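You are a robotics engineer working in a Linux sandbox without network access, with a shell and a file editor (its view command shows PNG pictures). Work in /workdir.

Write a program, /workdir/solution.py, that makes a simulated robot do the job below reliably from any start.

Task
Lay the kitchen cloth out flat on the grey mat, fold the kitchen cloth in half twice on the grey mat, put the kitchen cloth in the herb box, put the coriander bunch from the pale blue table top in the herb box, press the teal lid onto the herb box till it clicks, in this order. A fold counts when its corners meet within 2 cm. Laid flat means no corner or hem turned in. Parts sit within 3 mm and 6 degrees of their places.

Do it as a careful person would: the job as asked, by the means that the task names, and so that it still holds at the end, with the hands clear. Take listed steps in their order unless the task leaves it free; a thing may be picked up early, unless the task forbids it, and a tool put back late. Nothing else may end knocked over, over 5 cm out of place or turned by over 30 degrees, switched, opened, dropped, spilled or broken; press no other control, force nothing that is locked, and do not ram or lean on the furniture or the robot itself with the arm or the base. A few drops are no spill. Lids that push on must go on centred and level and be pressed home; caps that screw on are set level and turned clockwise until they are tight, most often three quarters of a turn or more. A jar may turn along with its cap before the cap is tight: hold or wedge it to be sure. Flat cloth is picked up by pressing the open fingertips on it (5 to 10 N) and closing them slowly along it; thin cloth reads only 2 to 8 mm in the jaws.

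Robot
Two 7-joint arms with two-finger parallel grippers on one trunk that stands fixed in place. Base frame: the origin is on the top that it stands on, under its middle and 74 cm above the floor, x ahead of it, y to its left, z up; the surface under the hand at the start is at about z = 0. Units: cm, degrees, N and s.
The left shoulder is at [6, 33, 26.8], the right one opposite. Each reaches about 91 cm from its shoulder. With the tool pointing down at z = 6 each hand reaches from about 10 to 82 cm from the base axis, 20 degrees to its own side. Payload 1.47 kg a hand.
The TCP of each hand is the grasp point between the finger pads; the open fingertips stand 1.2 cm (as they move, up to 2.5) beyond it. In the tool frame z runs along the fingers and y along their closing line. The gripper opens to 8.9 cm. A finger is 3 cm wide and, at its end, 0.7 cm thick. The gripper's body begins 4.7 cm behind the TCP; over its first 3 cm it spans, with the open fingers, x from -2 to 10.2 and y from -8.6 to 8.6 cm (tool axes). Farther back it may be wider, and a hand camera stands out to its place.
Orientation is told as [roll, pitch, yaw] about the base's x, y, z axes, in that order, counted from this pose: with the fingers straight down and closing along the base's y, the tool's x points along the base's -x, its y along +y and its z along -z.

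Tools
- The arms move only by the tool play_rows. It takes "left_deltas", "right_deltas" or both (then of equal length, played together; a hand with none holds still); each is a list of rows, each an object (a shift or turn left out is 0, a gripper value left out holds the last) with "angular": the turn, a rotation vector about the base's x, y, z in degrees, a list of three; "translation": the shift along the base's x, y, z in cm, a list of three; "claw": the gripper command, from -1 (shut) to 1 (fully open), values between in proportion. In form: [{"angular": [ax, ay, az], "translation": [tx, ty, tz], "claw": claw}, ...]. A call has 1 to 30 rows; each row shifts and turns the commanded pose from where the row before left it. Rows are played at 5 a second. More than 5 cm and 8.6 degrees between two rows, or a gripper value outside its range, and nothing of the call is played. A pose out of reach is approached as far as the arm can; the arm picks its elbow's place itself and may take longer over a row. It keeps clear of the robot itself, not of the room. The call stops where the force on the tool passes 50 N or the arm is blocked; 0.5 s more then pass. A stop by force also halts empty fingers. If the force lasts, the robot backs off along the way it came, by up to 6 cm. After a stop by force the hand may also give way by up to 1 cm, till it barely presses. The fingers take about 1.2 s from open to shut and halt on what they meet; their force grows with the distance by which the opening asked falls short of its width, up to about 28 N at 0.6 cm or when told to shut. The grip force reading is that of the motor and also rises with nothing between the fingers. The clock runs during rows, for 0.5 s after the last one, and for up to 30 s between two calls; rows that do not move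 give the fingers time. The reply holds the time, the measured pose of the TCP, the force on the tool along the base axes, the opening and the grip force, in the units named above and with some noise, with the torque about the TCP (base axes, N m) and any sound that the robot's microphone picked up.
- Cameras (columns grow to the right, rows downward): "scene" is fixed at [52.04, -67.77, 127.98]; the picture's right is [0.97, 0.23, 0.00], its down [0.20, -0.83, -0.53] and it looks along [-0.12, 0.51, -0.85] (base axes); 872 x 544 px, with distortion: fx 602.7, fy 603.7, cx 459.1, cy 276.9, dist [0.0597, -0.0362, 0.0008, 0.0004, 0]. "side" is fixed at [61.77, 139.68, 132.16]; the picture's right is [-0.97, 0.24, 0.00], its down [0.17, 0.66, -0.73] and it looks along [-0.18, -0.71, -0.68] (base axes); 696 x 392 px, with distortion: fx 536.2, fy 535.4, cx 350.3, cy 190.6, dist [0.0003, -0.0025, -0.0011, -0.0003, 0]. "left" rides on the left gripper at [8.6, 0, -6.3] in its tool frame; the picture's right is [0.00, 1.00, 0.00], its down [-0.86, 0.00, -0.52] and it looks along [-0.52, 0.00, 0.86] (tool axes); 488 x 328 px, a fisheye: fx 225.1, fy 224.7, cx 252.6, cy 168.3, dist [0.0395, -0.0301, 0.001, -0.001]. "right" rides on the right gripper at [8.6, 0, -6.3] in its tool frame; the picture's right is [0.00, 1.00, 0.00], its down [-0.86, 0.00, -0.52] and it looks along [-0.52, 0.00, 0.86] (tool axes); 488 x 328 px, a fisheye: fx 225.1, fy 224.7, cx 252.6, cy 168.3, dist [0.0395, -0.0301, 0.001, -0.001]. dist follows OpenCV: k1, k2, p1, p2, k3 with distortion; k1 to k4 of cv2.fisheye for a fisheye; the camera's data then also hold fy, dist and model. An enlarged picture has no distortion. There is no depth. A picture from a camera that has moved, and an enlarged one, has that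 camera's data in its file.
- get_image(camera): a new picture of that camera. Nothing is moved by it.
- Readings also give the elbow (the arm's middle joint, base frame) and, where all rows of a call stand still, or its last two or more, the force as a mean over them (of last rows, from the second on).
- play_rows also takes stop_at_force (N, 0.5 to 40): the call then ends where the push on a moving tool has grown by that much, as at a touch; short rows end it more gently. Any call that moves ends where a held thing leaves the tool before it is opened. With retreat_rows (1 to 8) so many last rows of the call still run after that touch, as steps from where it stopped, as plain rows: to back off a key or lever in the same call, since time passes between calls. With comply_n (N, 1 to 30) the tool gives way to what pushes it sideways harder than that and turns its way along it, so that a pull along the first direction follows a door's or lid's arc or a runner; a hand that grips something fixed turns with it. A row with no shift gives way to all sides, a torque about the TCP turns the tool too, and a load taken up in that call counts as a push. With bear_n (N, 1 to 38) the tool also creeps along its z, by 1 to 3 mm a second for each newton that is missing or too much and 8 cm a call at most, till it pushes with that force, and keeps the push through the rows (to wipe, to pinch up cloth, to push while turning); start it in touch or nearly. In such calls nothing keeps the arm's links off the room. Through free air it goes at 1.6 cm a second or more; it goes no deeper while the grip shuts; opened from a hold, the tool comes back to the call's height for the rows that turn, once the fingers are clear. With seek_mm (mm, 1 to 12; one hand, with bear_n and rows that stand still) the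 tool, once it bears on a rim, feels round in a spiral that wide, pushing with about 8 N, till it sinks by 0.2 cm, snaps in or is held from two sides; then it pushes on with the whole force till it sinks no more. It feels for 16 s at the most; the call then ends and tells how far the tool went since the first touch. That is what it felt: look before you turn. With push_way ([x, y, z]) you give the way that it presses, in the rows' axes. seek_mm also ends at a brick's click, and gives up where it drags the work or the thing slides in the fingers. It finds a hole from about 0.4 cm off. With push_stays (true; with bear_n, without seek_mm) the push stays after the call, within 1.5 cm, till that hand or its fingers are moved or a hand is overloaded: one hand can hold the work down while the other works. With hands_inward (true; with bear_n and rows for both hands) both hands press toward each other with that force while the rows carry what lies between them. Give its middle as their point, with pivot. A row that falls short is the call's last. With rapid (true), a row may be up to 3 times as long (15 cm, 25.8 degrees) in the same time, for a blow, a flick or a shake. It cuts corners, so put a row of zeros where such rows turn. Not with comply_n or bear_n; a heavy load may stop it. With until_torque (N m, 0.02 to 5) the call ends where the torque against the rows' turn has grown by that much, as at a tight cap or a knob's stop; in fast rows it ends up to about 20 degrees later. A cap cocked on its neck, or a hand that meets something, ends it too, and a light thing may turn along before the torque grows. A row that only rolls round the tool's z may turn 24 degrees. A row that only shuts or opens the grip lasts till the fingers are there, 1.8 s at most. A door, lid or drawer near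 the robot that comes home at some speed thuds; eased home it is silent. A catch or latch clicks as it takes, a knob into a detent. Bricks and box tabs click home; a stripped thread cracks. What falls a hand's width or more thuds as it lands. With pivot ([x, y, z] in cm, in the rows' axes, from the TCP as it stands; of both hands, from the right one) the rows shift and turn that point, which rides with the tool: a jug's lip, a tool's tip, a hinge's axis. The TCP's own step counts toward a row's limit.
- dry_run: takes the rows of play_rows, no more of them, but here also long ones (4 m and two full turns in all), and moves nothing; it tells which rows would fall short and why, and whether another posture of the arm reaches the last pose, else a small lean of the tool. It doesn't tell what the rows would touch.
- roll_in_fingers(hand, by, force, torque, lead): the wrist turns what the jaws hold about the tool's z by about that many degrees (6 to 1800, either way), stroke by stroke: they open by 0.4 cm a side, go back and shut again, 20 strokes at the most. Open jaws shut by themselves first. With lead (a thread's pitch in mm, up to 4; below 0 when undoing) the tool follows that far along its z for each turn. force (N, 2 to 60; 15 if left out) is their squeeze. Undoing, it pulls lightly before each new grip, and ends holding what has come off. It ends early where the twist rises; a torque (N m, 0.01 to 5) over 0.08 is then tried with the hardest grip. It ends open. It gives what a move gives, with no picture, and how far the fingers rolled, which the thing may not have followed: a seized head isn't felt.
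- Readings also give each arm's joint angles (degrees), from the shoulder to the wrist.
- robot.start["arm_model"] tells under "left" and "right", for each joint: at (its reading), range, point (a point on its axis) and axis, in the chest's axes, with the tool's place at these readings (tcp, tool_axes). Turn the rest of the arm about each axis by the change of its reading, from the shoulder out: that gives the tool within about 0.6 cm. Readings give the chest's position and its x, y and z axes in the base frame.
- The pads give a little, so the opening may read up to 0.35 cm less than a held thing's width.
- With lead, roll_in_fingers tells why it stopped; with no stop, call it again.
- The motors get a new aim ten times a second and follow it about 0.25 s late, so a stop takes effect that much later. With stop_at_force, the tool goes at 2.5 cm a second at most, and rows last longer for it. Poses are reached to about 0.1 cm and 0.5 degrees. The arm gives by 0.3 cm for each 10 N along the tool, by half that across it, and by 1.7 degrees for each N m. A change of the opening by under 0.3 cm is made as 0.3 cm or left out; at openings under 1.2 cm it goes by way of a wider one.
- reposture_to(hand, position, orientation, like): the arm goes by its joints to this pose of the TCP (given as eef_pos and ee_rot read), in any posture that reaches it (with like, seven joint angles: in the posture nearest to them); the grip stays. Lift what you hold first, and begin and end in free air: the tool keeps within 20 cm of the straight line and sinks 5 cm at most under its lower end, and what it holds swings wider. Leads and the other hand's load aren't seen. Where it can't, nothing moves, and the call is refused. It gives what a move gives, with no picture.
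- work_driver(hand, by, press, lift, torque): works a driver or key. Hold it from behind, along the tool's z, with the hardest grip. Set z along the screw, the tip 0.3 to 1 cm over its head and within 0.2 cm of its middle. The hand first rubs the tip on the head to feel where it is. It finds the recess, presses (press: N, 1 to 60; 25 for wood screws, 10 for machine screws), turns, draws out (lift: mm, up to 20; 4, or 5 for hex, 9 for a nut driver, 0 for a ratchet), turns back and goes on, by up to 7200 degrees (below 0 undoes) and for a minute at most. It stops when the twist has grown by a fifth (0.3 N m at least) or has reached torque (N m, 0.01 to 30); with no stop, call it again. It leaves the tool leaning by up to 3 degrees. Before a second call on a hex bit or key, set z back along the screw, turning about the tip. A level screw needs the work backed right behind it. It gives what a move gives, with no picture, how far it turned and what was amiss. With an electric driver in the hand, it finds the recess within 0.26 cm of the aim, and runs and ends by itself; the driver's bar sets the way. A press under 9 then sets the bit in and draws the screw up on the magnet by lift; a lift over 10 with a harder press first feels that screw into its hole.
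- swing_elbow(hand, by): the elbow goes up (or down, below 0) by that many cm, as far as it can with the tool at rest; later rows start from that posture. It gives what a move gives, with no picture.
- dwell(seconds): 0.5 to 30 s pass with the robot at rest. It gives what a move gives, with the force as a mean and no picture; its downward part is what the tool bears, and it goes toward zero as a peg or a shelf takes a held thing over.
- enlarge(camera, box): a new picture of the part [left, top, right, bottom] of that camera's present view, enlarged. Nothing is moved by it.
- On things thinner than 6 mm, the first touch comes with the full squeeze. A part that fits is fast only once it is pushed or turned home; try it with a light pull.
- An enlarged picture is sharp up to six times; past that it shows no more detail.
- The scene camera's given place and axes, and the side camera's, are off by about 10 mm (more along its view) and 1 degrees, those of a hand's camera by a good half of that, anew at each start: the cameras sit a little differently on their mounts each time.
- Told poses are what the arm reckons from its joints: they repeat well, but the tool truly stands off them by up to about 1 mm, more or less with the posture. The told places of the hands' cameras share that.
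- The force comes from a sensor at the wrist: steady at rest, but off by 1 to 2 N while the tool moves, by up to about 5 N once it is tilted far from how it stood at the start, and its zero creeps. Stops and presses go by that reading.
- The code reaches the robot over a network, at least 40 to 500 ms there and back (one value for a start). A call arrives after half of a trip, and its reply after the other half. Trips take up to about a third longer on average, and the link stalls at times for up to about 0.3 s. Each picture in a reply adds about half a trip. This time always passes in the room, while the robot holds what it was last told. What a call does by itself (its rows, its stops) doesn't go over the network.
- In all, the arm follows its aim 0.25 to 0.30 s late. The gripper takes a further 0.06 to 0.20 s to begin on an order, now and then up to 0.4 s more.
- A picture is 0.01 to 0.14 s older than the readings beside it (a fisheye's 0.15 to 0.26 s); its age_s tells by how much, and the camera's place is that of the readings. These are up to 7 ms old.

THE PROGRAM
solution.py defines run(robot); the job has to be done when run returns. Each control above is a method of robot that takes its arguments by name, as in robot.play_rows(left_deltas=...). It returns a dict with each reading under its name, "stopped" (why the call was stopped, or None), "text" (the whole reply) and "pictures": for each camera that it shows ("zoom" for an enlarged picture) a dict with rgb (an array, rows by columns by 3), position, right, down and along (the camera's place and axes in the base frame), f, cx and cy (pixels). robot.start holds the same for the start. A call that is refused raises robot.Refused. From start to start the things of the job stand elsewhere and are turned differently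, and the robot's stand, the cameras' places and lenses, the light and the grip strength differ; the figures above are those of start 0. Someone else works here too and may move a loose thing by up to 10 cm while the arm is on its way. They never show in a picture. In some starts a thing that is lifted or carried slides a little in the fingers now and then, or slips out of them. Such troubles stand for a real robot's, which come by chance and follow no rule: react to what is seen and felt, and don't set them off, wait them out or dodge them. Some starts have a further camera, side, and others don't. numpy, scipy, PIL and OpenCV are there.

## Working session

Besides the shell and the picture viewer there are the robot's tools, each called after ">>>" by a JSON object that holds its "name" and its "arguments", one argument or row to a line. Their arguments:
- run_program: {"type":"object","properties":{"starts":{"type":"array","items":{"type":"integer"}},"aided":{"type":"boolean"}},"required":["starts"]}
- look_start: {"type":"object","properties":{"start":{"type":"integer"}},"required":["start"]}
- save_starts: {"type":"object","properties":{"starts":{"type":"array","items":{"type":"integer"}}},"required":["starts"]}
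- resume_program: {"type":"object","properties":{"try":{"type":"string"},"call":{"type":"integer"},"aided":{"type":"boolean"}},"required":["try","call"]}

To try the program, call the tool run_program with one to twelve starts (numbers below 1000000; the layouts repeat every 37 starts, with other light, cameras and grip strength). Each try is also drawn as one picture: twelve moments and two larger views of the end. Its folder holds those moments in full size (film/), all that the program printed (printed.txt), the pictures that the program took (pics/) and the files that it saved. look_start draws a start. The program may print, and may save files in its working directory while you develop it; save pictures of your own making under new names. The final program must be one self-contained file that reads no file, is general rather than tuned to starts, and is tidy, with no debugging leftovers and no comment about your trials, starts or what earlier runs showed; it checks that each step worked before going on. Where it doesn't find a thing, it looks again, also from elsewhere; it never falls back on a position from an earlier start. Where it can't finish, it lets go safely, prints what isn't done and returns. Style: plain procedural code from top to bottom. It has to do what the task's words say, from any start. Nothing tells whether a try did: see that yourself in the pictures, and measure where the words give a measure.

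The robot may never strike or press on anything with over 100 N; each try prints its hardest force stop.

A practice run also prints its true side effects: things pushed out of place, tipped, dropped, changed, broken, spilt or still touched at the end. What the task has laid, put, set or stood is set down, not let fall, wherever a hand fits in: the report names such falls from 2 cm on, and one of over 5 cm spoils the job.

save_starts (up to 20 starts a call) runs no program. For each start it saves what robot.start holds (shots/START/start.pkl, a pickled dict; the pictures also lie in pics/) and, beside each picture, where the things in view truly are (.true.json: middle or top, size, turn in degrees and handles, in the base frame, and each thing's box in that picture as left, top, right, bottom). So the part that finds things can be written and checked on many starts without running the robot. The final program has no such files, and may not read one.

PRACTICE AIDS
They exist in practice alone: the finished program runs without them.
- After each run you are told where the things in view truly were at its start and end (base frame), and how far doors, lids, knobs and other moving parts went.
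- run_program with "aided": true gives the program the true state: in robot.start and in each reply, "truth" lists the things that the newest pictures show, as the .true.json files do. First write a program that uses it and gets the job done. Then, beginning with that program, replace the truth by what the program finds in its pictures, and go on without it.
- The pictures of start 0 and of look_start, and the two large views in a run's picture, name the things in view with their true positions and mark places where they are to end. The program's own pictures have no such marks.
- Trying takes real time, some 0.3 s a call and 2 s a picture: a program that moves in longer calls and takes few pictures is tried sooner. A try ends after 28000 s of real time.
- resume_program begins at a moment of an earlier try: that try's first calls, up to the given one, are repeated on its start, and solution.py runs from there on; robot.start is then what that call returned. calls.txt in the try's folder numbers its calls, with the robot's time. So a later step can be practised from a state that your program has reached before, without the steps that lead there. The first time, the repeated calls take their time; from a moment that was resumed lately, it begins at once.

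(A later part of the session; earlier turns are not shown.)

```bash
cd /workdir/dev; sed -n 1,330p cloth.py
```

```text
import itertools, re
from core import *

CLOTH_SIZE = (32.5, 25.5)
BOX_SIZE = (22.6, 17.6)
DIAGONAL = 41.4
CHECK = 4.0
PINCH = 6.5
TUCK = 0.95
PATIENCE = 1300
INWARD = {"left": -1.0, "right": 1.0}
FACING = {"left": -270.0, "right": -90.0}


def tidied(mask, radius):
    disc = cv2.getStructuringElement(cv2.MORPH_ELLIPSE, (2 * int(radius) + 1,) * 2)
    return cv2.morphologyEx(cv2.morphologyEx(mask.astype(np.uint8), cv2.MORPH_CLOSE, disc), cv2.MORPH_OPEN, disc) > 0


def cloth_mask(view):
    rgb = cv2.GaussianBlur(view["rgb"], (0, 0), 0.08 / view["step"] + 0.3)
    light, warm, red = tones(rgb)
    plain = view["seen"] & (warm < 0.35) & (light > 4)
    warm, red = warm - np.percentile(warm[plain], 75), red - np.percentile(red[plain], 75)
    checks = (red > 0.62) & view["seen"] & (light > 3.4)
    near = ndimage.distance_transform_edt(~checks) * view["step"] < 3.6
    mask = (warm > 0.33) & (red > 0.08) & near & view["seen"]
    labels, count = ndimage.label(tidied(mask, 0.3 / view["step"]))
    if not count:
        return None
    index = np.arange(1, count + 1)
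    mix = np.minimum(ndimage.sum(checks, labels, index), ndimage.sum(red < 0.5, labels, index))
    if mix.max() * view["step"] ** 2 < 8:
        return None
    return ndimage.binary_fill_holes(labels == index[mix.argmax()])


def outline_of(view, mask):
    """The mask's outline as world points 0.1 cm apart, counter-clockwise."""
    contours, _ = cv2.findContours(mask.astype(np.uint8), cv2.RETR_EXTERNAL, cv2.CHAIN_APPROX_NONE)
    pixels = max(contours, key=len)[:, 0]
    points = ndimage.gaussian_filter1d(view["xy"][pixels[:, 1], pixels[:, 0]], 1.5, axis=0, mode="wrap")
    if cv2.contourArea(points.astype(np.float32), oriented=True) < 0:
        points = points[::-1]
    run = np.r_[0, np.cumsum(np.linalg.norm(np.diff(points, axis=0), axis=1))]
    return np.stack([np.interp(np.arange(0, run[-1], 0.1), run, column) for column in points.T], axis=1)


def cross(a, b):
    return a[..., 0] * b[..., 1] - a[..., 1] * b[..., 0]


def find_tips(view, mask, outline):
    """The outline's convex tips; 'clean' tells how much each looks like one bare corner of the cloth."""
    ahead, behind = np.roll(outline, -25, axis=0) - outline, np.roll(outline, 25, axis=0) - outline
    opening = np.degrees(np.arctan2(cross(ahead, behind), np.sum(ahead * behind, axis=1))) % 360
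    peaks = np.flatnonzero((opening < 145) & (opening == ndimage.minimum_filter1d(opening, 35, mode="wrap")))
    red = ndimage.gaussian_filter(tones(view["rgb"])[2], 0.2 / view["step"])
    slope = np.gradient(red, axis=0) + 1j * np.gradient(red, axis=1)
    inside = ndimage.distance_transform_edt(mask) * view["step"] > 0.55
    tips = []
    for peak in peaks:
        sides, rough = [], 0.0
        for way in (1, -1):
            points = outline[(peak + way * np.arange(6, 42)) % len(outline)]
            _, spread, axes = np.linalg.svd(points - points.mean(axis=0), full_matrices=False)
            sides.append(axes[0] * np.sign(axes[0] @ (points[-1] - points[0])))
            rough = max(rough, spread[1] / 6)
        angle = (heading(sides[1]) - heading(sides[0])) % 360
        inward = towards(heading(sides[0]) + angle / 2)
        patch = slope[inside & (np.linalg.norm(view["xy"] - outline[peak], axis=-1) < 6)]
        grain = np.sum(patch ** 4 / (np.abs(patch) ** 2 + 1e-12)) / (np.sum(np.abs(patch) ** 2) + 1e-9)
        aligned = -np.real(grain * np.exp(-4j * np.radians(heading(inward))))
        clean = np.clip(aligned / 0.6, 0, 1) * np.exp(-((angle - 87) / 28) ** 2 - (rough / 0.25) ** 2)
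        tips.append({"at": outline[peak], "inward": inward, "sides": sides, "angle": angle, "clean": clean,
                     "aligned": aligned, "rough": rough})
    return tips


def check_runs_on(view, tip, size=12.0):
    """How well the check pattern at a tip carries on into the cloth, as it does where no other layer covers it."""
    red = ndimage.gaussian_filter(tones(view["rgb"])[2], 0.15 / view["step"])
    ticks = np.arange(0.6, 0.6 + size, 0.25)
    blocks = round(size / CHECK)
    best = -1.0
    for first, second, scale in itertools.product(range(-12, 13, 3), range(-12, 13, 3), (0.95, 1.0, 1.05)):
        axes = np.array([towards(heading(tip["inward"]) + angle) for angle in (first - 45, second + 45)])
        points = tip["at"] + scale * np.stack(np.meshgrid(ticks, ticks, indexing="ij"), axis=-1) @ axes
        patch = ndimage.map_coordinates(red, np.moveaxis(points - view["xy"][0, 0], -1, 0) / view["step"], order=1)
        wave = np.exp(2j * np.pi * ticks / CHECK)
        waves = np.array([(patch * along).reshape(blocks, -1, blocks, len(ticks) // blocks).mean(axis=(1, 3))
                          for along in (wave[:, None], wave[None])])
        waves = waves / np.maximum(np.abs(waves), 0.06)
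        best = max(best, np.real(waves * np.conj(waves[:, :1, :1])).min(axis=0).mean())
    return best


def read_cloth(view):
    mask = cloth_mask(view)
    if mask is None:
        return None
    outline = outline_of(view, mask)
    centre, size, angle = cv2.minAreaRect(outline.astype(np.float32))
    if size[0] < size[1]:
        size, angle = size[::-1], angle + 90
    whole = not np.any(ndimage.binary_dilation(mask, iterations=3) & ~ndimage.binary_erosion(view["seen"]))
    return {"view": view, "mask": mask, "outline": outline, "tips": find_tips(view, mask, outline), "whole": whole,
            "area": mask.sum() * view["step"] ** 2, "centre": np.array(centre), "size": np.array(size), "angle": angle}


def fit_sides(outline, centre, angle, size):
    """The four straight sides that follow most of an outline, and how far the outline stays from each corner."""
    def misfit(values, stiffness):
        corners = values.reshape(4, 2)
        sides = np.roll(corners, -1, axis=0) - corners
        ways = sides / np.linalg.norm(sides, axis=1, keepdims=True)
        outside = cross(outline[::4, None] - corners, ways).max(axis=1)
        return np.r_[softened(outside, 0.25), stiffness * (sides[0] + sides[2]), 0.1 * stiffness * sides[0] @ ways[1]]

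    corners = centre + (np.array([[1, 1], [-1, 1], [-1, -1], [1, -1]]) * size / 2) @ frame_of(angle)
    for stiffness in (3.0, 0.2):
        corners = optimize.least_squares(misfit, corners.ravel(), args=(stiffness,)).x.reshape(4, 2)
    long, short = corners[[0, 3]].mean(axis=0) - corners[1:3].mean(axis=0), corners[:2].mean(axis=0) - corners[2:].mean(axis=0)
    return {"centre": corners.mean(axis=0), "angle": heading(long), "size": np.linalg.norm([long, short], axis=1),
            "corners": corners, "diagonals": np.linalg.norm(corners[:2] - corners[2:], axis=1),
            "gaps": np.linalg.norm(outline[None] - corners[:, None], axis=2).min(axis=1)}


def cloth_places(pictures):
    """Where wide pictures show the cloth."""
    shapes = [read_cloth(top_view(corrected(picture), now["mat"]["centre"] + [0, 12], 42, 1.0, 0.25)) for picture in pictures]
    return [shape["centre"] for shape in shapes if shape and shape["area"] > 60]


def see_cloth(guess, half=26.0, z=0.6):
    """The cloth's shape as seen from above; the search widens if it is not where it was expected."""
    middle = now["mat"]["centre"]
    elsewhere = [middle + [-8, 32], middle, middle + [8, 30], middle + [0, -28]]
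    for _ in range(7):
        picture = corrected(look(hand_for(guess), guess, half, z))
        shape = read_cloth(top_view(picture, guess, half, z, 0.12))
        if shape and shape["whole"]:
            return dict(shape, box=fit_sides(shape["outline"], shape["centre"], shape["angle"], shape["size"]))
        places = cloth_places([shoot(hand_for(guess))]) or [elsewhere[0]]
        guess, half, elsewhere = places[0], 27.0, elsewhere[1:] + elsewhere[:1]
    raise Trouble("the cloth is not to be seen")


def ground_at(xy):
    mat = now["mat"]
    return MAT_Z * np.all(np.abs((xy - mat["centre"]) @ frame_of(mat["angle"]).T) < mat["size"] / 2)


def finger_reach(width):
    """How far the fingertips stand beyond the grasp point."""
    return 2.5 - 1.3 * (width / FULL_WIDTH) ** 1.5


def grip_pose(hand, xy, yaw, width, period=180.0, lean=(0, 0)):
    """The pose in which the fingertips, opened this wide, just meet the cloth at this place."""
    pose = aim(hand, xy, 3.0, yaw, lean, period)
    axes = axes_of(pose)
    height = ground_at(xy) + 0.2 + np.abs(axes[2, :2]) @ [1.5, width / 2 + 0.7]
    pose[:3] = np.r_[xy, height] - finger_reach(width) * axes[:, 2]
    return pose


def come_down(poses, width):
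    travel({hand: raised(pose, pose[2] + 3.5) for hand, pose in poses.items()}, height=10, width=width)
    move({hand: [pose] for hand, pose in poses.items()}, speed=8)


def gather(grips, wide, narrow, force, ways=None):
    """Press the open fingertips on the cloth and close them along it; given a way, the finger on that side stays put."""
    shifts = {hand: ways[hand] * (wide - narrow) / 2 if ways else np.zeros(2) for hand in grips}
    come_down({hand: grip - np.r_[shifts[hand], 0, 0, 0, 0] for hand, grip in grips.items()}, wide)
    play({hand: [STILL] * 2 for hand in grips}, bear_n=force)
    play({hand: [{"claw": claw_for(step), "translation": [*shift / 6, 0.001]} for step in np.linspace(wide, narrow, 7)[1:]]
          + [{"claw": claw_for(narrow)}] for hand, shift in shifts.items()}, bear_n=force)


def pinch(grips, width, ways=None):
    gather(grips, width, 0, 10, ways)
    need_hold(grips)


def take_ridge(hand):
    """Ease the fingertips off the cloth and shut them on the ridge between them, which keeps its layers in step."""
    move({hand: [backed(pose_of(hand), 0.6 + finger_reach(0) - finger_reach(width_of(hand)))]})
    set_jaws([hand], 0)
    need_hold([hand])


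def spread(ways, widths, pull=0.0):
    """With the shut fingertips pressed on the cloth, draw one out the given way; the other follows by the pull only."""
    steps = {hand: np.linspace(0, widths[hand], 10) for hand in ways}
    play({hand: [STILL] * 2 for hand in ways}, bear_n=8)
    play({hand: [{"claw": claw_for(after), "translation": [*(((after - before) / 2 + pull / 9) * way),
                                                            finger_reach(after) - finger_reach(before)]}
                 for before, after in zip(steps[hand], steps[hand][1:])] + [STILL] for hand, way in ways.items()}, bear_n=10)


def holds(hand):
    return now["claw"][hand] == -1 and width_of(hand) > 0.015


def need_hold(hands):
    if not all(holds(hand) for hand in hands):
        raise Trouble("the cloth is not in the fingers")


def let_go(hands, width=4.4):
    if width:
        set_jaws(hands, width)
    move({hand: [backed(pose_of(hand), 8)] for hand in hands})


def put_cloth_down():
    """Bring whatever the hands still hold of the cloth down on to the mat, and let go of it."""
    holders = [hand for hand in HANDS if holds(hand)]
    for hand in HANDS:
        if hand not in holders:
            let_go([hand], FULL_WIDTH)
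            travel({hand: park_pose(hand)})
    middle = now["mat"]["centre"]
    if any(pose_of(hand)[2] > 6 for hand in holders):
        gap = max(hand_gap(), 26) if len(holders) == 2 else 0
        yaws = {hand: pose_of(hand)[3] for hand in HANDS}
        for shift, z in ((-6, 24), (6, 5)):
            step = pair_poses(middle + [shift, 0], gap, 0, z, yaws)
            move({hand: [step[hand]] for hand in holders}, speed=15)
    if holders:
        let_go(holders)


def pair_poses(middle, gap, turn, z, yaws, lean=(0, 0)):
    """Poses of both hands, a gap apart on a line turned so far from the y axis."""
    half = gap / 2 * towards(90 + turn)
    return {"left": aim("left", middle + half, z, yaws["left"] + turn, lean),
            "right": aim("right", middle - half, z, yaws["right"] + turn, lean)}


def through(steps):
    return {hand: [step[hand] for step in steps] for hand in HANDS}


def in_box(points, box, margin):
    local = np.abs((points - box["centre"]) @ frame_of(box["angle"]).T)
    return np.all(local < np.divide(BOX_SIZE, 2) - margin)


def near_rim(xy):
    """Whether a hand that comes down here would meet the box, as it was last seen."""
    return "box" in now and in_box(xy, now["box"], -5.5) and not in_box(xy, now["box"], 4.5)


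def pick_up(shape):
    """Pinch the cloth near a tip of its outline and lift it; gives the hand that holds it."""
    def grip_at(hand, tip):
        return grip_pose(hand, tip["at"] + 3 * tip["inward"], heading(tip["inward"]), 5.0)

    def cost(choice):
        hand, tip = choice
        grip = grip_at(hand, tip)
        return (strain(hand, grip) + 2 * (hand == "right") + 9 * near_rim(grip[:2]) - tip["clean"]
                - np.linalg.norm(tip["at"] - shape["centre"]) / 12)

    hand, tip = min(itertools.product(HANDS, shape["tips"]), key=cost)
    grip, top = grip_at(hand, tip), hang_pose(hand)
    travel({other(hand): park_pose(other(hand), grip)})
    pinch({hand: grip}, 5.0)
    move({hand: [aim(hand, grip, 22, grip[3]), aim(hand, (2 * grip[:2] + top[:2]) / 3, 42, grip[3])]})
    return hand


def hang_place():
    return np.array([35.0, np.clip(now["mat"]["centre"][1], 6, 30)])


def hang_pose(hand, shift=0.0, z=57.0, twist=0.0):
    pose = aim(hand, hang_place() + [7, -6 * INWARD[hand]], 57, FACING[hand] - INWARD[hand] * twist, (0, 40 * INWARD[hand]))
    return pose + [shift - 7, 0, z - 57, 0, 0, 0]


def side_pose(hand, point, back):
    """The hand held level with its camera on top, pointing at a point from this far back."""
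    way = 105 * INWARD[hand]
    return backed(np.r_[point, way - 180, 88 * towards(way)], back)


def hanging_tips(views, index):
    """The downward tips of the hanging cloth in one view; the other views show what lies behind it."""
    logs = [np.log(cv2.GaussianBlur(view["rgb"], (0, 0), 1.0) + 8) for view in views]
    warm = [log[..., 0] - log[..., 2] for log in logs]
    change = np.min([np.abs(logs[index] - log).max(axis=-1) for log in logs if log is not logs[index]], axis=0)
    view = views[index]
    plain = np.median(np.min(warm, axis=0)[view["seen"]])
    mask = (warm[index] - np.min(warm, axis=0) > 0.22) | (change > 0.15) & (warm[index] > plain + 0.6)
    labels, count = ndimage.label(tidied(mask & view["seen"], 0.15 / view["step"]))
    if not count:
        return []
    mask = ndimage.binary_fill_holes(labels == 1 + np.bincount(labels.ravel())[1:].argmax())
    if mask.sum() * view["step"] ** 2 < 10:
        return []
    hidden = view["xy"][~view["seen"]]
    tips = [tip for tip in find_tips(view, mask, outline_of(view, mask))
            if tip["inward"][1] > 0.2 and np.all(np.linalg.norm(hidden - tip["at"], axis=1) > 0.5)]
    return sorted(tips, key=lambda tip: tip["at"][1])[:4]


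def meeting_point(starts, ends):
    """The point nearest to several rays, and its greatest distance from them."""
    across = np.array([np.eye(3) - np.outer(unit(end - start), unit(end - start)) for start, end in zip(starts, ends)])
    point = np.linalg.solve(across.sum(axis=0), np.einsum("nij,nj->i", across, starts))
    return point, np.linalg.norm(np.einsum("nij,nj->ni", across, point - starts), axis=1).max()


def lowest_tip(pictures, shifts, origin, axes):
    """The lowest tip of the cloth, from pictures with the cloth shifted along x, and the way from it into the cloth."""
    views = [plane_view(picture, [0, 30], 26, 0.12, origin, axes) for picture in pictures]
    offsets = np.outer(shifts, [1.0, 0, 0])
    found = []
    for tips in itertools.product(*(hanging_tips(views, index) for index in range(len(views)))):
        point, miss = meeting_point(pictures[0]["position"] - offsets,
                                    origin + np.array([tip["at"] for tip in tips]) @ axes - offsets)
        if miss < 1.0 and np.linalg.norm((point - origin)[:2]) < 15 and point[2] > 5:
            found.append((point[2] + 6 * miss, point, unit(sum(tip["inward"] for tip in tips)) @ axes))
    return min(found, key=lambda entry: entry[0])[1:] if found else None
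```

```bash
cd /workdir/dev; sed -n 330,600p cloth.py
```

```text
def watch_pose(hand):
    return side_pose(hand, np.r_[hang_place(), 28], 21)


def find_lowest(taker, height, twist):
    """Show the hanging cloth to the other hand's camera, in other ways if need be, till its lowest tip is found."""
    holder, watch = other(taker), watch_pose(taker)
    move({holder: [hang_pose(holder, -7, height, twist)]}, speed=20)
    if pose_of(taker)[2] > 35 or np.linalg.norm(pose_of(taker)[4:]) < 70:
        settle_posture(taker, watch, {"left": (50, 130, -150), "right": (85, 93, -138)}[taker])
    move({taker: [watch]}, speed=20, widths={taker: FULL_WIDTH})
    for drop, turn, shifts in ((0, twist, (-7, 0, 7)), (0, (twist + 60) % 70 - 25, (7, 0, -7)), (9, twist, (-7, 0, 7))):
        pictures = []
        for shift in shifts:
            if pictures or drop or turn != twist:
                move({holder: [hang_pose(holder, shift, height - drop, turn)]}, speed=7)
            rest(2.0 if pictures or not (drop or turn != twist) else 3.5)
            pictures.append(corrected(shoot(taker)))
        found = lowest_tip(pictures, shifts, np.r_[hang_place(), 0], np.array([axes_of(watch)[:, 1], [0, 0, 1]]))
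        if found:
            return found[0] - hang_pose(holder, 0, height - drop)[:3], found[1], turn
    raise Trouble("no tip of the hanging cloth is to be seen")


def take_lowest(taker, depth, beyond, height, twist):
    """Let the cloth hang from the other hand and take its lowest tip this deep, reaching so far beyond; tells how long it hung."""
    holder = other(taker)
    drop, inward, twist = find_lowest(taker, height, twist)
    top = hang_pose(holder, np.clip(2 - drop[0], -7, 7), min(57, 23 - drop[2]), twist)
    point = top[:3] + drop + depth * inward
    move({holder: [top], taker: [side_pose(taker, point, 14)]}, speed=7)
    rest(1.5)
    move({taker: [side_pose(taker, point, -beyond)]}, speed=10)
    set_jaws([taker], 0)
    return np.linalg.norm(drop)


def hand_gap():
    return np.linalg.norm(pose_of("left")[:3] - pose_of("right")[:3])


def swing_round(stations, gap):
    """Take both hands through pairs of poses while they keep this gap, so that the cloth between them stays slack."""
    steps, before = [], {hand: pose_of(hand) for hand in HANDS}
    for after in stations:
        for share in np.linspace(0, 1, 7)[1:]:
            step = {hand: before[hand] + share * (after[hand] - before[hand]) for hand in HANDS}
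            line = step["left"][:3] - step["right"][:3]
            for hand in HANDS:
                step[hand][:3] -= INWARD[hand] * (gap * unit(line) - line) / 2
            steps.append(step)
        before = after
    move(through(steps), speed=15)


def hand_over(taker):
    """Swing the hand that took the lowest tip up beside the other one, which then lets the cloth fall straight."""
    holder, gap = other(taker), max(hand_gap() - 3, 21)
    level = {hand: aim(hand, hang_place() - [0, INWARD[hand] * gap / 2], 42, FACING[hand], (0, 40 * INWARD[hand]))
             for hand in HANDS}
    top = hang_pose(taker, -3, 56)
    beside = aim(holder, top[:2] - [0, INWARD[holder] * 0.9 * gap], 56 - 0.43 * gap, FACING[holder], (0, 35 * INWARD[holder]))
    swing_round([level, {taker: top, holder: beside}], gap)
    set_jaws([holder], FULL_WIDTH)
    move({holder: [backed(pose_of(holder), 8)]})


def stretch(middle, gap, z, yaws):
    """Draw the hands apart in small steps until the cloth between them is taut; gives the gap that just spans it."""
    def pull():
        return (force_on("right")[1] - force_on("left")[1]) / 2

    slack = pull()
    for _ in range(10):
        gap += 0.9
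        move(through([pair_poses(middle, gap, 0, z, yaws)]), speed=4)
        need_hold(HANDS)
        if pull() - slack > 0.7:
            return gap - 0.2 - (pull() - slack) / 3
    return gap


def hold_diagonal(holder, passes):
    """Pass the cloth from hand to hand by its lowest tip until the hands hold opposite corners."""
    bite, misses = (1.8, -0.2), 0
    while misses < 3 and passes < 5:
        taker = other(holder)
        length = take_lowest(taker, *bite, 57 if passes else 50, (0, 40, -20)[misses])
        need_hold([holder])
        if not holds(taker) or passes and width_of(taker) > 0.6 and not misses:
            bite, misses = (0.9, -1.0) if holds(taker) else (1.8, 1.3), misses + 1
            let_go([taker], FULL_WIDTH)
        elif passes and length > 32.5:
            return
        else:
            hand_over(taker)
            holder, passes, bite, misses = taker, passes + 1, (1.8, -0.2), 0
    raise Trouble("the cloth does not come to hang from one corner")


def upper_tip(view, middle):
    """The tip of the upper half of a cloth that lies folded on its diagonal; a blunt tip is squared up on either side."""
    shape, tips = read_cloth(view), []
    for tip in shape["tips"] if shape else []:
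        ways = [tip["inward"]] if 50 < tip["angle"] < 130 else []
        if tip["angle"] > 105:
            ways += [towards(heading(side) + turn) for side, turn in zip(tip["sides"], (45, -45))]
        tips += [dict(tip, inward=way) for way in ways if way[0] > 0.7 and abs(tip["at"][1] - middle[1]) < 14]
    tips = [dict(tip, upper=check_runs_on(view, tip)) for tip in tips]
    return max((tip for tip in tips if tip["upper"] > 0.68), key=lambda tip: tip["upper"] + 0.2 * tip["clean"], default=None)


def lay_triangle(free):
    """Trail the cloth, held by its diagonal, on to the mat; one hand lets go and finds the tip of the upper half."""
    middle, gap = now["mat"]["centre"] + [0, 2], hand_gap()
    swing_round([pair_poses(middle - [8, 0], gap - 3, 0, 29, FACING)], gap - 3)
    slope = ((-15, 27), (-9, 22), (2, 10), (8, 5.5), (13, 5))
    move(through([pair_poses(middle + [x, 0], gap + 3.3, 0, z, FACING) for x, z in slope]), speed=15)
    let_go([free])
    travel({free: view_pose(free, middle - [0, 9 * INWARD[free]], 36, -180 + 60 * INWARD[free])}, width=FULL_WIDTH)
    return upper_tip(top_view(corrected(shoot(free, middle + [2, 0], 17)), middle + [2, 0], 19, 0.7, 0.12), middle)


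def corner_grips(hand, place, way):
    """The two poses, half a turn apart, for a pinch that ends at this place and closes along this way."""
    return [grip_pose(hand, place, heading(way) + turn, PINCH, 360) for turn in (90, -90)]


def plan_lay(grips, ways, way):
    """How to hang the cloth from a long edge and trail it over the mat, this way along x; hands with ways are yet to pinch."""
    middle, line = now["mat"]["centre"] + [2, 0], grips["left"][:2] - grips["right"][:2]
    centre, turn = grips["right"][:2] + line / 2, wrap(heading(line) - 90)
    gap = min(np.linalg.norm(line) - 0.5, CLOTH_SIZE[0] - 8)
    start, end = middle + [-0.5 - 20.5 * way, 0], middle + [8.5 * way, 0]
    yaws = {hand: grips[hand][3] - turn * (hand in ways) for hand in HANDS}
    lift = [{hand: aim(hand, centre + share * (start - centre) - INWARD[hand] * gap / 2 * towards(90 + turn * (1 - share)),
                       z, yaws[hand] + (1 - share) * (grips[hand][3] - yaws[hand]), (1 - share) * grips[hand][4:])
             for hand in HANDS} for share, z in ((0.05, 10), (0.3, 18), (0.5, 23), (0.75, 26), (1, 27))]
    paths = through([grips, *lift, pair_poses(end, gap, 0, 3, yaws)])
    cost = abs(turn) / 150 + sum(strain(hand, path[0]) + 0.5 * strain(hand, path[-1]) for hand, path in paths.items())
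    jump = max(np.abs(np.diff(path, axis=0)[:, 3]).max() for path in paths.values())
    if jump > 120 or clearance(*paths.values()) < 0:
        cost = np.inf
    return {"grips": {hand: grips[hand] for hand in ways}, "ways": ways, "lift": lift, "yaws": yaws, "start": start,
            "end": end, "gap": gap, "cost": cost, "turn": turn}


def lay_cloth(plan, flip=False):
    """Pinch up, hang and trail the cloth; with the same face up, the fingers smooth the pinched corners out as they open."""
    start, end, yaws = plan["start"], plan["end"], plan["yaws"]
    way = unit(end - start)
    pinch(plan["grips"], PINCH, plan["ways"])
    move(through(plan["lift"]), speed=15)
    gap = stretch(start, plan["gap"], 27, yaws)
    slope = ((start + 5 * way, 22), (end - 7 * way, 7.5))
    steps = [pair_poses(place, gap, 0, z, yaws) for place, z in slope]
    if flip:
        move(through([*steps, pair_poses(end, gap, 0, 4.5, yaws)]), speed=15)
        return let_go(HANDS, 3.0)
    outward = {hand: -inward @ frame_of(-plan["turn"]) for hand, inward in plan["ways"].items()}
    places = {hand: end - [0, INWARD[hand] * gap / 2] + (hand not in outward) * 2 * way for hand in HANDS}
    steps.append({hand: aim(hand, places[hand], 5.2, yaws[hand]) for hand in HANDS})
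    slack = np.clip(0.7 * (gap - plan["gap"] - 0.5), 0, 2)
    steps.append({hand: grip_pose(hand, places[hand] - slack * outward.get(hand, np.zeros(2)), yaws[hand], 0, 360) for hand in HANDS})
    move(through(steps), speed=15)
    spread(outward, dict.fromkeys(outward, PINCH + 1), 1.5)
    let_go(HANDS, PINCH + 1)


def open_out(shape):
    """Get the corners of a long edge of the heap into the hands, by way of its diagonal, and lay it out from them."""
    holder, passes, free = pick_up(shape), 0, "left"
    for _ in range(5):
        hold_diagonal(holder, passes)
        tip = lay_triangle(free)
        holder, passes, held = other(free), int(tip is not None), pose_of(other(free))
        if tip and (tip["at"][1] - now["mat"]["centre"][1] - 2) * INWARD[free] < 0:
            short, long = (towards(heading(tip["inward"]) + turn * INWARD[free]) for turn in (-45, 45))
            way = unit(short + 0.15 * long)
            plan = min((plan_lay({holder: held, free: grip}, {free: way}, -1)
                        for grip in corner_grips(free, tip["at"] + 0.3 * short + 1.3 * long + PINCH * way, way)),
                       key=lambda plan: plan["cost"])
            if plan["cost"] < 8:
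                return lay_cloth(plan)
        move({holder: [raised(held, 22), aim(holder, (held[:2] + 2 * hang_place()) / 3, 46, held[3])], free: [park_pose(free)]})
        free = holder if tip else free
    raise Trouble("no corner of the cloth comes to lie bare")


def implied_tips(shape):
    """Tips at the corners that the sides of a nearly open cloth point to, which stand in for corners that are turned in."""
    box = shape["box"]
    if shape["area"] < 0.75 * np.prod(CLOTH_SIZE):
        return []
    outline = np.vstack([np.linspace(a, b, int(10 * np.linalg.norm(b - a)), endpoint=False)
                         for a, b in zip(box["corners"], np.roll(box["corners"], -1, axis=0))])
    tips = find_tips(shape["view"], shape["mask"], outline)
    gaps = [np.linalg.norm(shape["outline"] - tip["at"], axis=1).min() for tip in tips]
    return [dict(tip, clean=0.6 * tip["clean"] * np.exp(-(gap / 3) ** 2)) for tip, gap in zip(tips, gaps)]


def best_edge(shape, flip):
    """The best plan to lay the cloth anew, turned over or not, from the bare corners of a long edge; None if there is none."""
    best, most = None, 0.0
    for tips, way in itertools.product(itertools.permutations(shape["tips"] + implied_tips(shape), 2), (-1, 1)):
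        line = tips[0]["at"] - tips[1]["at"]
        clean = min(0.4, *(tip["clean"] for tip in tips))
        slant = max(abs(wrap(heading(tip["inward"]) - heading(line) - way * angle)) for tip, angle in zip(tips, (135, 45)))
        if abs(np.linalg.norm(line) - CLOTH_SIZE[0] + 1) > 2.5 or slant > 25 or clean < 0.08:
            continue
        ways = {hand: tip["inward"] for hand, tip in zip(HANDS, tips)}
        for grips in itertools.product(*(corner_grips(hand, tip["at"] + 7.8 * ways[hand], ways[hand])
                                         for hand, tip in zip(HANDS, tips))):
            plan = plan_lay(dict(zip(HANDS, grips)), ways, -way if flip else way)
            merit = clean / (1 + plan["cost"] / 2)
            if plan["cost"] < 6 and merit > most:
                best, most = plan, merit
    return best


def on_mat(box, slant):
    """Whether the cloth's sides lie on the mat, the long ones along y within this slant."""
    mat = now["mat"]
    inside = np.abs((box["corners"] - mat["centre"]) @ frame_of(mat["angle"]).T) < mat["size"] / 2 + 0.7
    return inside.all() and abs(wrap(box["angle"] - 90, 180)) < slant


def lies_open(shape, slack):
    """Whether the cloth lies spread out on the mat, with its size right within the slack."""
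    return (np.all(np.abs(shape["box"]["size"] - CLOTH_SIZE) < slack + 0.2) and on_mat(shape["box"], 15)
            and shape["area"] > np.prod(np.subtract(CLOTH_SIZE, slack)))


def pull_corners(box, first):
    """Smooth two opposite corners outward, and draw the diagonal between them out to its length."""
    frame, grips, ways, widths = frame_of(box["angle"]), {}, {}, {}
    for hand, index in zip(HANDS, sorted((first, first + 2), key=lambda index: -box["corners"][index, 1])):
        corner = box["corners"][index]
        way = ways[hand] = unit(np.sign((corner - box["centre"]) @ frame.T) @ frame)
        widths[hand] = 6.0 if box["gaps"][index] > 0.45 else 0.0
        lean = aim(hand, corner - (5 - widths[hand] / 2) * way, 3, heading(way) - 90)[4:]
        grips[hand] = grip_pose(hand, corner - 6 * way, heading(way) - 90, 0, lean=lean)
    come_down(grips, 0)
    spread(ways, widths, np.clip(DIAGONAL + 0.2 - box["diagonals"][first], 0, 3.5) / 2)
    let_go(HANDS, None)


def flatten(guess):
    """Work the cloth out until it lies flat and square on the mat; a corner that stays turned under is brought to the top."""
    lays, pulled = 0, []
    while now["reading"]["time_s"] < PATIENCE:
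        shape = see_cloth(guess)
        box, guess = shape["box"], now["mat"]["centre"]
        tuck, nearly = box["gaps"].max(), lies_open(shape, 2.5)
        faults = DIAGONAL - box["diagonals"] + np.maximum(box["gaps"][:2], box["gaps"][2:])
        if lies_open(shape, 0.5) and tuck < TUCK and np.ptp(box["diagonals"]) < 1.0 + 0.4 * len(pulled):
            return shape
        try:
            if nearly and len(pulled) < 4 and tuck < max(TUCK, pulled[-1] - 0.25 if pulled else 3.0):
                pulled.append(tuck)
                pull_corners(box, faults.argmax() if tuck < TUCK else box["gaps"].argmax() % 2)
                continue
            flip = nearly and tuck >= TUCK and (len(pulled) > 0 or lays > 2)
            plan = best_edge(shape, flip) if lays < 7 and shape["area"] > 0.57 * np.prod(CLOTH_SIZE) else None
            lays, pulled = lays + 1 if plan else 0, []
            lay_cloth(plan, flip) if plan else open_out(shape)
        except Trouble:
            put_cloth_down()
    raise Trouble("the cloth does not come to lie flat")
```

```bash
cd /workdir/dev; cat sight.py things.py; cat full.py
```

```text
from folds import *

BOX_Z = 7.0
LID_SIZE = (22.8, 17.8)
LID_Z = 1.1
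BUNCH_Z = 1.9


def box_field(rgb):
    """High on the cream rim of the box and low on what lies around it."""
    light, warm, _ = tones(rgb)
    return (light + 2.5 * np.minimum(warm, 0.8 - warm)) / 0.25


def fit_box(picture, centre, angle):
    """The rectangle of the rim's outer edge near a rough one, and how many points of that edge bear it out."""
    values, size = np.r_[centre, angle, 1.0], np.array(BOX_SIZE)

    def misfit(values):
        return np.r_[softened(side_misfit(points, sides, values[:2], values[2], values[3] * size), 0.1), 5 * (values[3] - 1)]

    for reach in (1.0, 0.6):
        points, sides = edge_points(picture, box_field, values[:2], values[2], values[3] * size, BOX_Z, reach, 0.25)
        values = optimize.least_squares(misfit, values, x_scale="jac").x
    support = np.bincount(sides[np.abs(misfit(values)[:-1]) < 0.12], minlength=4)
    points, normals, _ = side_points(size, 1.5, 0.5)
    rings = [np.c_[values[:2] + (points + out * normals) @ frame_of(values[2]), np.full(len(points), BOX_Z)] for out in (-0.6, 1.2)]
    inner, outer = (tones(sample(picture, ring[None])[0])[1] for ring in rings)
    cream = np.percentile(inner, 15) - np.percentile(outer, 25)
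    return {"centre": values[:2], "angle": values[2], "whole": support.min() > 4,
            "support": support.sum() * (np.sum(support > 4) > 2) * (0.04 < cream < 0.3)}


def find_box(picture, guess, half):
    """The middle and the turn of the box's rim, and whether all four of its sides show; or None."""
    view = top_view(picture, guess, half, BOX_Z, 0.4)
    matches = match_rectangle(view, cv2.GaussianBlur(box_field(view["rgb"]), (0, 0), 0.6), BOX_SIZE, 0.5)
    box = max((fit_box(picture, centre, angle) for centre, angle, _ in matches[:5]), key=lambda box: box["support"] * (1 + box["whole"]))
    return box if box["support"] > 80 else None


def find_lid(picture, guess, half):
    """The pose of the lid's plate, which may lie aslant, or None."""
    view = top_view(picture, guess, half + 12, LID_Z, 0.15)
    _, warm, red = tones(cv2.GaussianBlur(view["rgb"], (0, 0), 0.8))
    labels, count = ndimage.label(tidied(view["seen"] & (red < -0.33) & (warm - red < 0.35), 3))
    if not count:
        return None
    mask = ndimage.binary_fill_holes(labels == 1 + np.bincount(labels.ravel())[1:].argmax())
    outline = outline_of(view, mask)[::3]
    centre, size, angle = cv2.minAreaRect(outline.astype(np.float32))
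    free = ndimage.distance_transform_edt(np.pad(view["seen"], 1))[1:-1, 1:-1] * view["step"]
    hull = cv2.convexHull(outline.astype(np.float32))
    outer = np.array([cv2.pointPolygonTest(hull, point.tolist(), True) for point in outline]) < 0.25
    outline = outline[outer & (ndimage.map_coordinates(free, ((outline - view["xy"][0, 0]) / view["step"]).T, order=1) > 0.7)]
    if min(size) < 12 or len(outline) < 150:
        return None
    rays = np.c_[outline, np.full(len(outline), LID_Z)] - picture["position"]

    def misfit(pose, slack):
        axes = axes_of(pose)
        start, ways = (picture["position"] - pose[:3]) @ axes, rays @ axes
        beyond = np.abs(start[:2] - ways[:, :2] * start[2] / ways[:, 2:]) - np.divide(LID_SIZE, 2) + 1.8
        outside = np.linalg.norm(np.maximum(beyond, 0), axis=1) + np.minimum(beyond.max(axis=1), 0) - 1.8
        return np.r_[softened(outside, slack), 0.03 * slack ** 0.5 * pose[4:]]

    pose = np.r_[centre, LID_Z, angle + 90 * (size[0] < size[1]), 0, 0]
    for slack in (2.0, 0.5, 0.15):
        pose = optimize.least_squares(misfit, pose, args=(slack,), x_scale="jac").x
    if np.median(np.abs(misfit(pose, 1.0))) > 0.15 or not -0.5 < pose[2] < 12 or np.linalg.norm(pose[4:]) > 45:
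        return None
    return {"centre": pose[:2], "z": pose[2], "angle": pose[3], "lean": pose[4:]}


def find_bunch(picture, guess, half):
    """The coriander's middle and its way from the stalks to the leaves, or None."""
    view = top_view(picture, guess, half + 6, BUNCH_Z, 0.15)
    _, warm, red = tones(cv2.GaussianBlur(view["rgb"], (0, 0), 1.0))
    green = view["seen"] & (warm - red > 0.4) & (red < -0.05) & (warm > 0.1)
    labels, count = ndimage.label(tidied(green, 3))
    found = []
    for index in range(1, count + 1):
        leaves = view["xy"][labels == index]
        middle = leaves.mean(axis=0)
        if len(leaves) < 400:
            continue
        spread, axes = np.linalg.svd((leaves - middle) / np.sqrt(len(leaves)), full_matrices=False)[1:]
        along, across = np.moveaxis((view["xy"] - middle) @ axes.T, -1, 0)
        stalks = [np.mean((warm - red)[(np.abs(across) < 0.8) & (np.abs(along + 6.5 * sign) < 1.2)]) for sign in (1, -1)]
        way = axes[0] * np.sign(stalks[0] - stalks[1])
        misfit = np.abs(np.log(spread / [2.6, 1.35])).sum()
        if misfit < 0.7:
            found.append({"centre": middle - 3 * way, "angle": heading(way), "misfit": misfit})
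    return min(found, key=lambda bunch: bunch["misfit"], default=None)
from sight import *

HOVER = 13.0


def reaches(hand, xy):
    """Whether the hand can work at this place with its fingers straight down."""
    return 28 < np.linalg.norm(xy - shoulder(hand)[:2]) < 68


def scout(finder, guess, name):
    """Look for a thing from high up: first where it is expected, then all round the mat."""
    around = now["mat"]["centre"] + np.array([[10, -32], [15, 35], [-16, -28], [0, 0], [-10, 35], [18, -15]])
    for place in (guess, *around):
        found = finder(corrected(look(hand_for(place), place)), place, 26)
        if found:
            return found
    raise Trouble(f"the {name} is not to be seen")


def see_box(guess):
    """The box, looked at again from straight above if a side of it does not show."""
    for _ in range(3):
        box = now["box"] = scout(find_box, guess, "box")
        if box["whole"]:
            break
        guess = box["centre"] + [1, 0]
    return box


def close_in(hand, finder, found, hover_for):
    """Hover over a thing with the hand open, and follow it until a picture from there confirms its place."""
    for _ in range(4):
        hover = hover_for(found)
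        hover[:3] += 3 * axes_of(hover)[:, 0]
        travel({hand: hover}, height=17, width=FULL_WIDTH)
        before, found = found, finder(corrected(shoot(hand)), found["centre"], 11)
        if not found:
            break
        if np.linalg.norm(found["centre"] - before["centre"]) < 1.2:
            return found
    raise Trouble("a thing is no longer where it was seen")


def easiest(hand, thing, z, lean=(0, 0), near=None):
    """The easier of the two poses over a thing with the jaws across it; with near, a small turn from that yaw counts too."""
    poses = [aim(hand, thing["centre"], z, thing["angle"] + flip, lean) for flip in (0, 180)]
    return min(poses, key=lambda pose: strain(hand, pose) + (0 if near is None else abs(pose[3] - near) / 400))


def confirm_box(hand, box):
    """The box as it shows from where this hand will work over it, if it shows whole from there."""
    def finder(*view):
        found = find_box(*view)
        return found if found and found["whole"] else box

    return close_in(hand, finder, box, lambda found: easiest(hand, found, BOX_Z + HOVER))


def need_grip(hand, least, most):
    if not least < width_of(hand) < most:
        raise Trouble("a thing is not in the fingers")


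def lower(hand, z, force=3.0):
    """Go straight down to this height at most, and stop at a touch."""
    move({hand: [raised(pose_of(hand), z)]}, stop_at_force=force)


def let_go_safely():
    """Set down whatever a hand still holds, right where it is, and take the hands up."""
    for hand in HANDS:
        if holds(hand):
            lower(hand, 2.8)
            set_jaws([hand], min(width_of(hand) + 3, FULL_WIDTH))
        pose = pose_of(hand)
        if pose[2] < 17:
            move({hand: [aim(hand, pose, 19, pose[3], pose[4:])]}, speed=12)


def way_into(hand, box, turn):
    """Poses that draw the hanging cloth over the end of the box nearer to the open table, and down on to its floor."""
    way = towards(box["angle"])
    way *= np.sign(way @ (now["mat"]["centre"] - [16, 0] - box["centre"]))
    return [tip_pose(hand, box["centre"] + run * way, z, heading(way) + turn)
            for run, z in ((13, 23), (13, 16.6), (11, 12.8), (5, 9.5), (2, 6), (-1.7, 1.6))], way


def rim_shows(hand, box):
    """Whether this hand's camera shows some of the rim where it is expected."""
    points, sides = edge_points(corrected(shoot(hand)), box_field, box["centre"], box["angle"], BOX_SIZE, BOX_Z, 1.5, 0.25)
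    return np.sum(np.abs(side_misfit(points, sides, box["centre"], box["angle"], BOX_SIZE)) < 0.6)


def stow_cloth(piece, box):
    """Gather all layers of the folded cloth from its last fold, and set it down in the box with its corners trailing."""
    inward = -towards(90 + wrap(piece["angle"] - 90, 180))
    place = piece["centre"] + (FULL_WIDTH - 2.3 - piece["size"][0] / 2) * inward

    def grip_for(hand, turn):
        return grip_pose(hand, place, heading(inward) + turn, FULL_WIDTH, 360)

    def cost(choice):
        grip, path = grip_for(*choice), way_into(choice[0], box, choice[1])[0]
        return sum(strain(choice[0], pose) for pose in (grip, path[1], path[-1])) + abs(grip[3] - path[0][3]) / 400

    hand, turn = min(itertools.product(HANDS, (90, -90)), key=cost)
    travel({other(hand): park_pose(other(hand), box["centre"])})
    gather({hand: grip_for(hand, turn)}, FULL_WIDTH, 3.2, 7, {hand: inward})
    take_ridge(hand)
    move({hand: [raised(pose_of(hand), 23)]}, speed=14)
    for _ in range(3):
        need_hold([hand])
        path, way = way_into(hand, box, turn)
        move({hand: path[:2]}, speed=14)
        rest(1)
        move({hand: path[2:3]}, speed=8)
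        if rim_shows(hand, box) > 20:
            break
        move({hand: [raised(path[0], 30)]}, speed=10)
        box = now["box"] = find_box(corrected(shoot(hand)), box["centre"], 14) or box
    need_hold([hand])
    move({hand: path[2:]}, stop_at_force=8)
    if np.linalg.norm(pose_of(hand)[:3] - path[-1][:3]) > 2:
        raise Trouble("the way into the box is blocked")
    move({hand: [path[-1] - [*(3 * way), 1.0, 0, 0, 0]]}, widths={hand: 6.0}, speed=2.5)
    let_go([hand], None)


def lies_in_box(box):
    """Whether the picture from above the box shows the cloth inside the rim."""
    shape = read_cloth(top_view(corrected(shoot(hand_for(box["centre"]))), box["centre"], 20, BOX_Z, 0.15))
    return shape is not None and in_box(shape["outline"], box, -0.3)


def clear_of_box(pose, box):
    """Whether a low hand, its camera and the coriander in it stay off the box."""
    return not any(in_box(pose[:2] + run * axes_of(pose)[:2, 0], box, -3.5) for run in (-7, 0, 10))


def take_bunch(bunch, box):
    """Grip the coriander by its middle with the right hand; the lower finger of a leaning hand stays put meanwhile."""
    def grip_for(bunch):
        grips = [grip_pose("right", bunch["centre"], bunch["angle"] + flip, 5.5, 360) for flip in (0, 180)]
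        return min(grips, key=lambda grip: strain("right", grip) - 3 * clear_of_box(grip, box))

    if in_box(bunch["centre"], box, -3):
        grip = grip_for(bunch) + [0, 0, 3, 0, 0, 0]
        travel({"right": backed(grip, 10)}, height=17, width=FULL_WIDTH)
    else:
        grip = grip_for(close_in("right", find_bunch, bunch, lambda bunch: backed(grip_for(bunch), 10)))
    across = axes_of(grip)[:, 1]
    wide = grip + np.r_[across * np.clip(4 * across[2], -1, 1), 0, 0, 0]
    move({"right": [backed(wide, 6)]}, speed=12, widths={"right": 7.5})
    move({"right": [wide]}, stop_at_force=6)
    move({"right": [pose_of("right") + grip - wide]}, speed=2.5, widths={"right": 5.5})
    set_jaws(["right"], 0)
    need_grip("right", 2.0, 6.0)


def carry_bunch(bunch, box):
    """Lay the coriander along the middle of the box; if it lies too near the arm for a level grip, only draw it out."""
    travel({"left": park_pose("left")})
    take_bunch(bunch, box)
    grip, base = pose_of("right"), shoulder("right")[:2]
    if np.linalg.norm(grip[4:]) > 9 and np.linalg.norm(grip[:2] - base) < 28:
        spots = [np.r_[base + 30 * towards(angle), grip[2] + 0.8, grip[3:]] for angle in range(20, 80, 5)]
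        spot = min(spots, key=lambda spot: np.linalg.norm(spot - grip) - 50 * clear_of_box(spot, box))
        move({"right": [raised(grip, spot[2]), spot]}, speed=8)
        lower("right", grip[2], 4.0)
        place = spot[:2]
    else:
        move({"right": [raised(grip, grip[2] + 2)]}, speed=6)
        need_grip("right", 2.0, 6.0)
        travel({"right": easiest("right", box, 11, near=grip[3])}, height=12.5)
        need_grip("right", 2.0, 6.0)
        lower("right", 2.6, 4.0)
        place = box["centre"]
    let_go(["right"], width_of("right") + 2.0)
    return place


def stow_bunch(box):
    """Put the coriander in the box, and again if a look does not show it inside; gives the box."""
    guess = now["mat"]["centre"] + [-16, -28]
    for _ in range(9):
        bunch = scout(find_bunch, guess, "coriander")
        box = see_box(box["centre"])
        if in_box(bunch["centre"] + np.outer([-7.5, 7.5], towards(bunch["angle"])), box, 0.3):
            return box
        try:
            guess = carry_bunch(bunch, box)
        except Trouble:
            let_go_safely()
            guess = (bunch["centre"] + box["centre"]) / 2
    raise Trouble("the coriander does not come to lie in the box")


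def take_lid(hand, lid):
    """Feel for the lid's plate, take the handle just above it and lift; gives the height at which it would stand on the table."""
    def grip_for(lid):
        return easiest(hand, lid, lid["z"], lid["lean"] * (np.linalg.norm(lid["lean"]) > 7))

    grip = grip_for(close_in(hand, find_lid, lid, lambda lid: backed(grip_for(lid), HOVER)))
    move({hand: [backed(grip, 6)]}, speed=12, widths={hand: 5.0})
    move({hand: [backed(grip, 0.5)]}, stop_at_force=3)
    move({hand: [backed(pose_of(hand), 0.8)]})
    set_jaws([hand], 0)
    need_grip(hand, 1.2, 2.2)
    pose = pose_of(hand)
    move({hand: [raised(pose, pose[2] + 2 + 0.2 * np.linalg.norm(pose[4:]))]}, speed=8)


def lid_spot(box):
    """A place on the mat, clear of the box, that both hands reach."""
    middle = now["mat"]["centre"]
    spots = middle + np.array(list(itertools.product((0, -3, 3), (0, -3, 3, -6, 6))))
    return max(spots, key=lambda spot: sum(reaches(hand, spot) for hand in HANDS) + min(np.linalg.norm(spot - box["centre"]), 31) / 4)


def bring_lid(hand, spot, yaw):
    """Carry the lid to a spot, turning and levelling it only once it is under way."""
    pose = pose_of(hand)
    move({hand: [aim(hand, pose[:2] + 0.5 * (spot - pose[:2]), pose[2], pose[3]), aim(hand, spot, pose[2], yaw)]}, speed=16)
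    need_grip(hand, 1.2, 2.2)


def set_lid_down(hand, spot):
    bring_lid(hand, spot, easiest(hand, {"centre": spot, "angle": pose_of(hand)[3]}, 5, near=pose_of(hand)[3])[3])
    move({hand: [raised(pose_of(hand), 6.5)]}, speed=10)
    lower(hand, 3.0)
    let_go([hand], 5.0)


def press_lid(hand, box):
    """Set the held lid on the box and press it, harder and harder, until it clicks; if it does not, lift it off again."""
    top = easiest(hand, box, BOX_Z + 7, near=pose_of(hand)[3])
    if np.linalg.norm(pose_of(hand)[:2] - box["centre"]) > 45:
        bring_lid(hand, lid_spot(box), top[3])
    move({hand: [raised(pose_of(hand), top[2]), top]}, speed=14)
    need_grip(hand, 1.2, 2.2)
    move({hand: [raised(top, top[2] - 1.5)]}, speed=6)
    lower(hand, BOX_Z + 2)
    for force in (14, 25, 34):
        need_grip(hand, 1.2, 2.2)
        play({hand: [STILL] * 8}, bear_n=force)
        if re.search(r"heard:.*(snap|click)", now["reading"]["text"]):
            let_go([hand], 5.0)
            return True
    move({hand: [top]}, speed=8)
    return False


def close_box(box):
    """Press the lid on the box; a lid that no one hand can bring there, or that does not click, goes by way of the mat."""
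    guess = now["mat"]["centre"] + [15, 35]
    for _ in range(9):
        lid = scout(find_lid, guess, "lid")
        guess = lid["centre"]
        hand = max(HANDS, key=lambda hand: 2 * reaches(hand, lid["centre"]) + reaches(hand, box["centre"])
                   + 0.5 * (hand == hand_for(lid["centre"])))
        closer = hand == "right" or reaches(hand, box["centre"])
        ready = closer and reaches(hand, lid["centre"]) and lid["z"] < 2.5
        try:
            if ready:
                box = see_box(box["centre"])
            travel({other(hand): park_pose(other(hand), box["centre"])})
            if ready:
                box = confirm_box(hand, box)
            take_lid(hand, lid)
            guess = lid_spot(box)
            if ready and press_lid(hand, box):
                return box
            set_lid_down(hand, guess)
        except Trouble:
            let_go_safely()
    raise Trouble("the lid does not click on the box")
import sys; sys.path.insert(0,'/workdir/dev')
from drive import *
import main,tb
CAP=200
def checked(r,shape,k):
    n=now['robot'].n
    if S.get('chk')==n: return
    S['chk']=n
    if k==1: note('STRIP@%d'%n,r,'%.1f'%max(np.linalg.norm(p) for p in pairs()),r1(shape['size']))
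    else: note('Q@%d'%n,r,spr(),r1(shape['box']['size']),r1(shape['size']))
    log('CORNERS',r1(oc()-oc().mean(0)))
def stowed(r,*a): note('BOX@%d'%now['robot'].n,r,spr(),tr()['top_z']); log('CORNERS',r1(oc()-oc().mean(0)))
def run(robot):
    robot=begin(robot); install(); tb.install2(); LOG['cap']=CAP
    hook(folds,'lies_folded',checked); hook(things,'rim_shows',lambda r,*a:note('rim',r),lambda *a:tag('rim'))
    hook(cloth,'flatten',lambda r,*a:note('FLAT@%d'%now['robot'].n,diag()))
    hook(things,'lies_in_box',stowed,lambda *a:tag('inbox')); hook(things,'stow_bunch',lambda *a:note('IN'))
    hook(cloth,'take_ridge',lambda r,h:note('ridge',width_of(h)))
    hook(things,'close_box',lambda *a:note('CLOSED'))
    try: main.run(robot)
    except Cap: note('CAP')
    except Exception as e: note('EXC',repr(e)[:90]); log(traceback.format_exc())
    S['line']=[x for x in S['line'] if not re.fullmatch(r'e\d',x)]
    finish()
```

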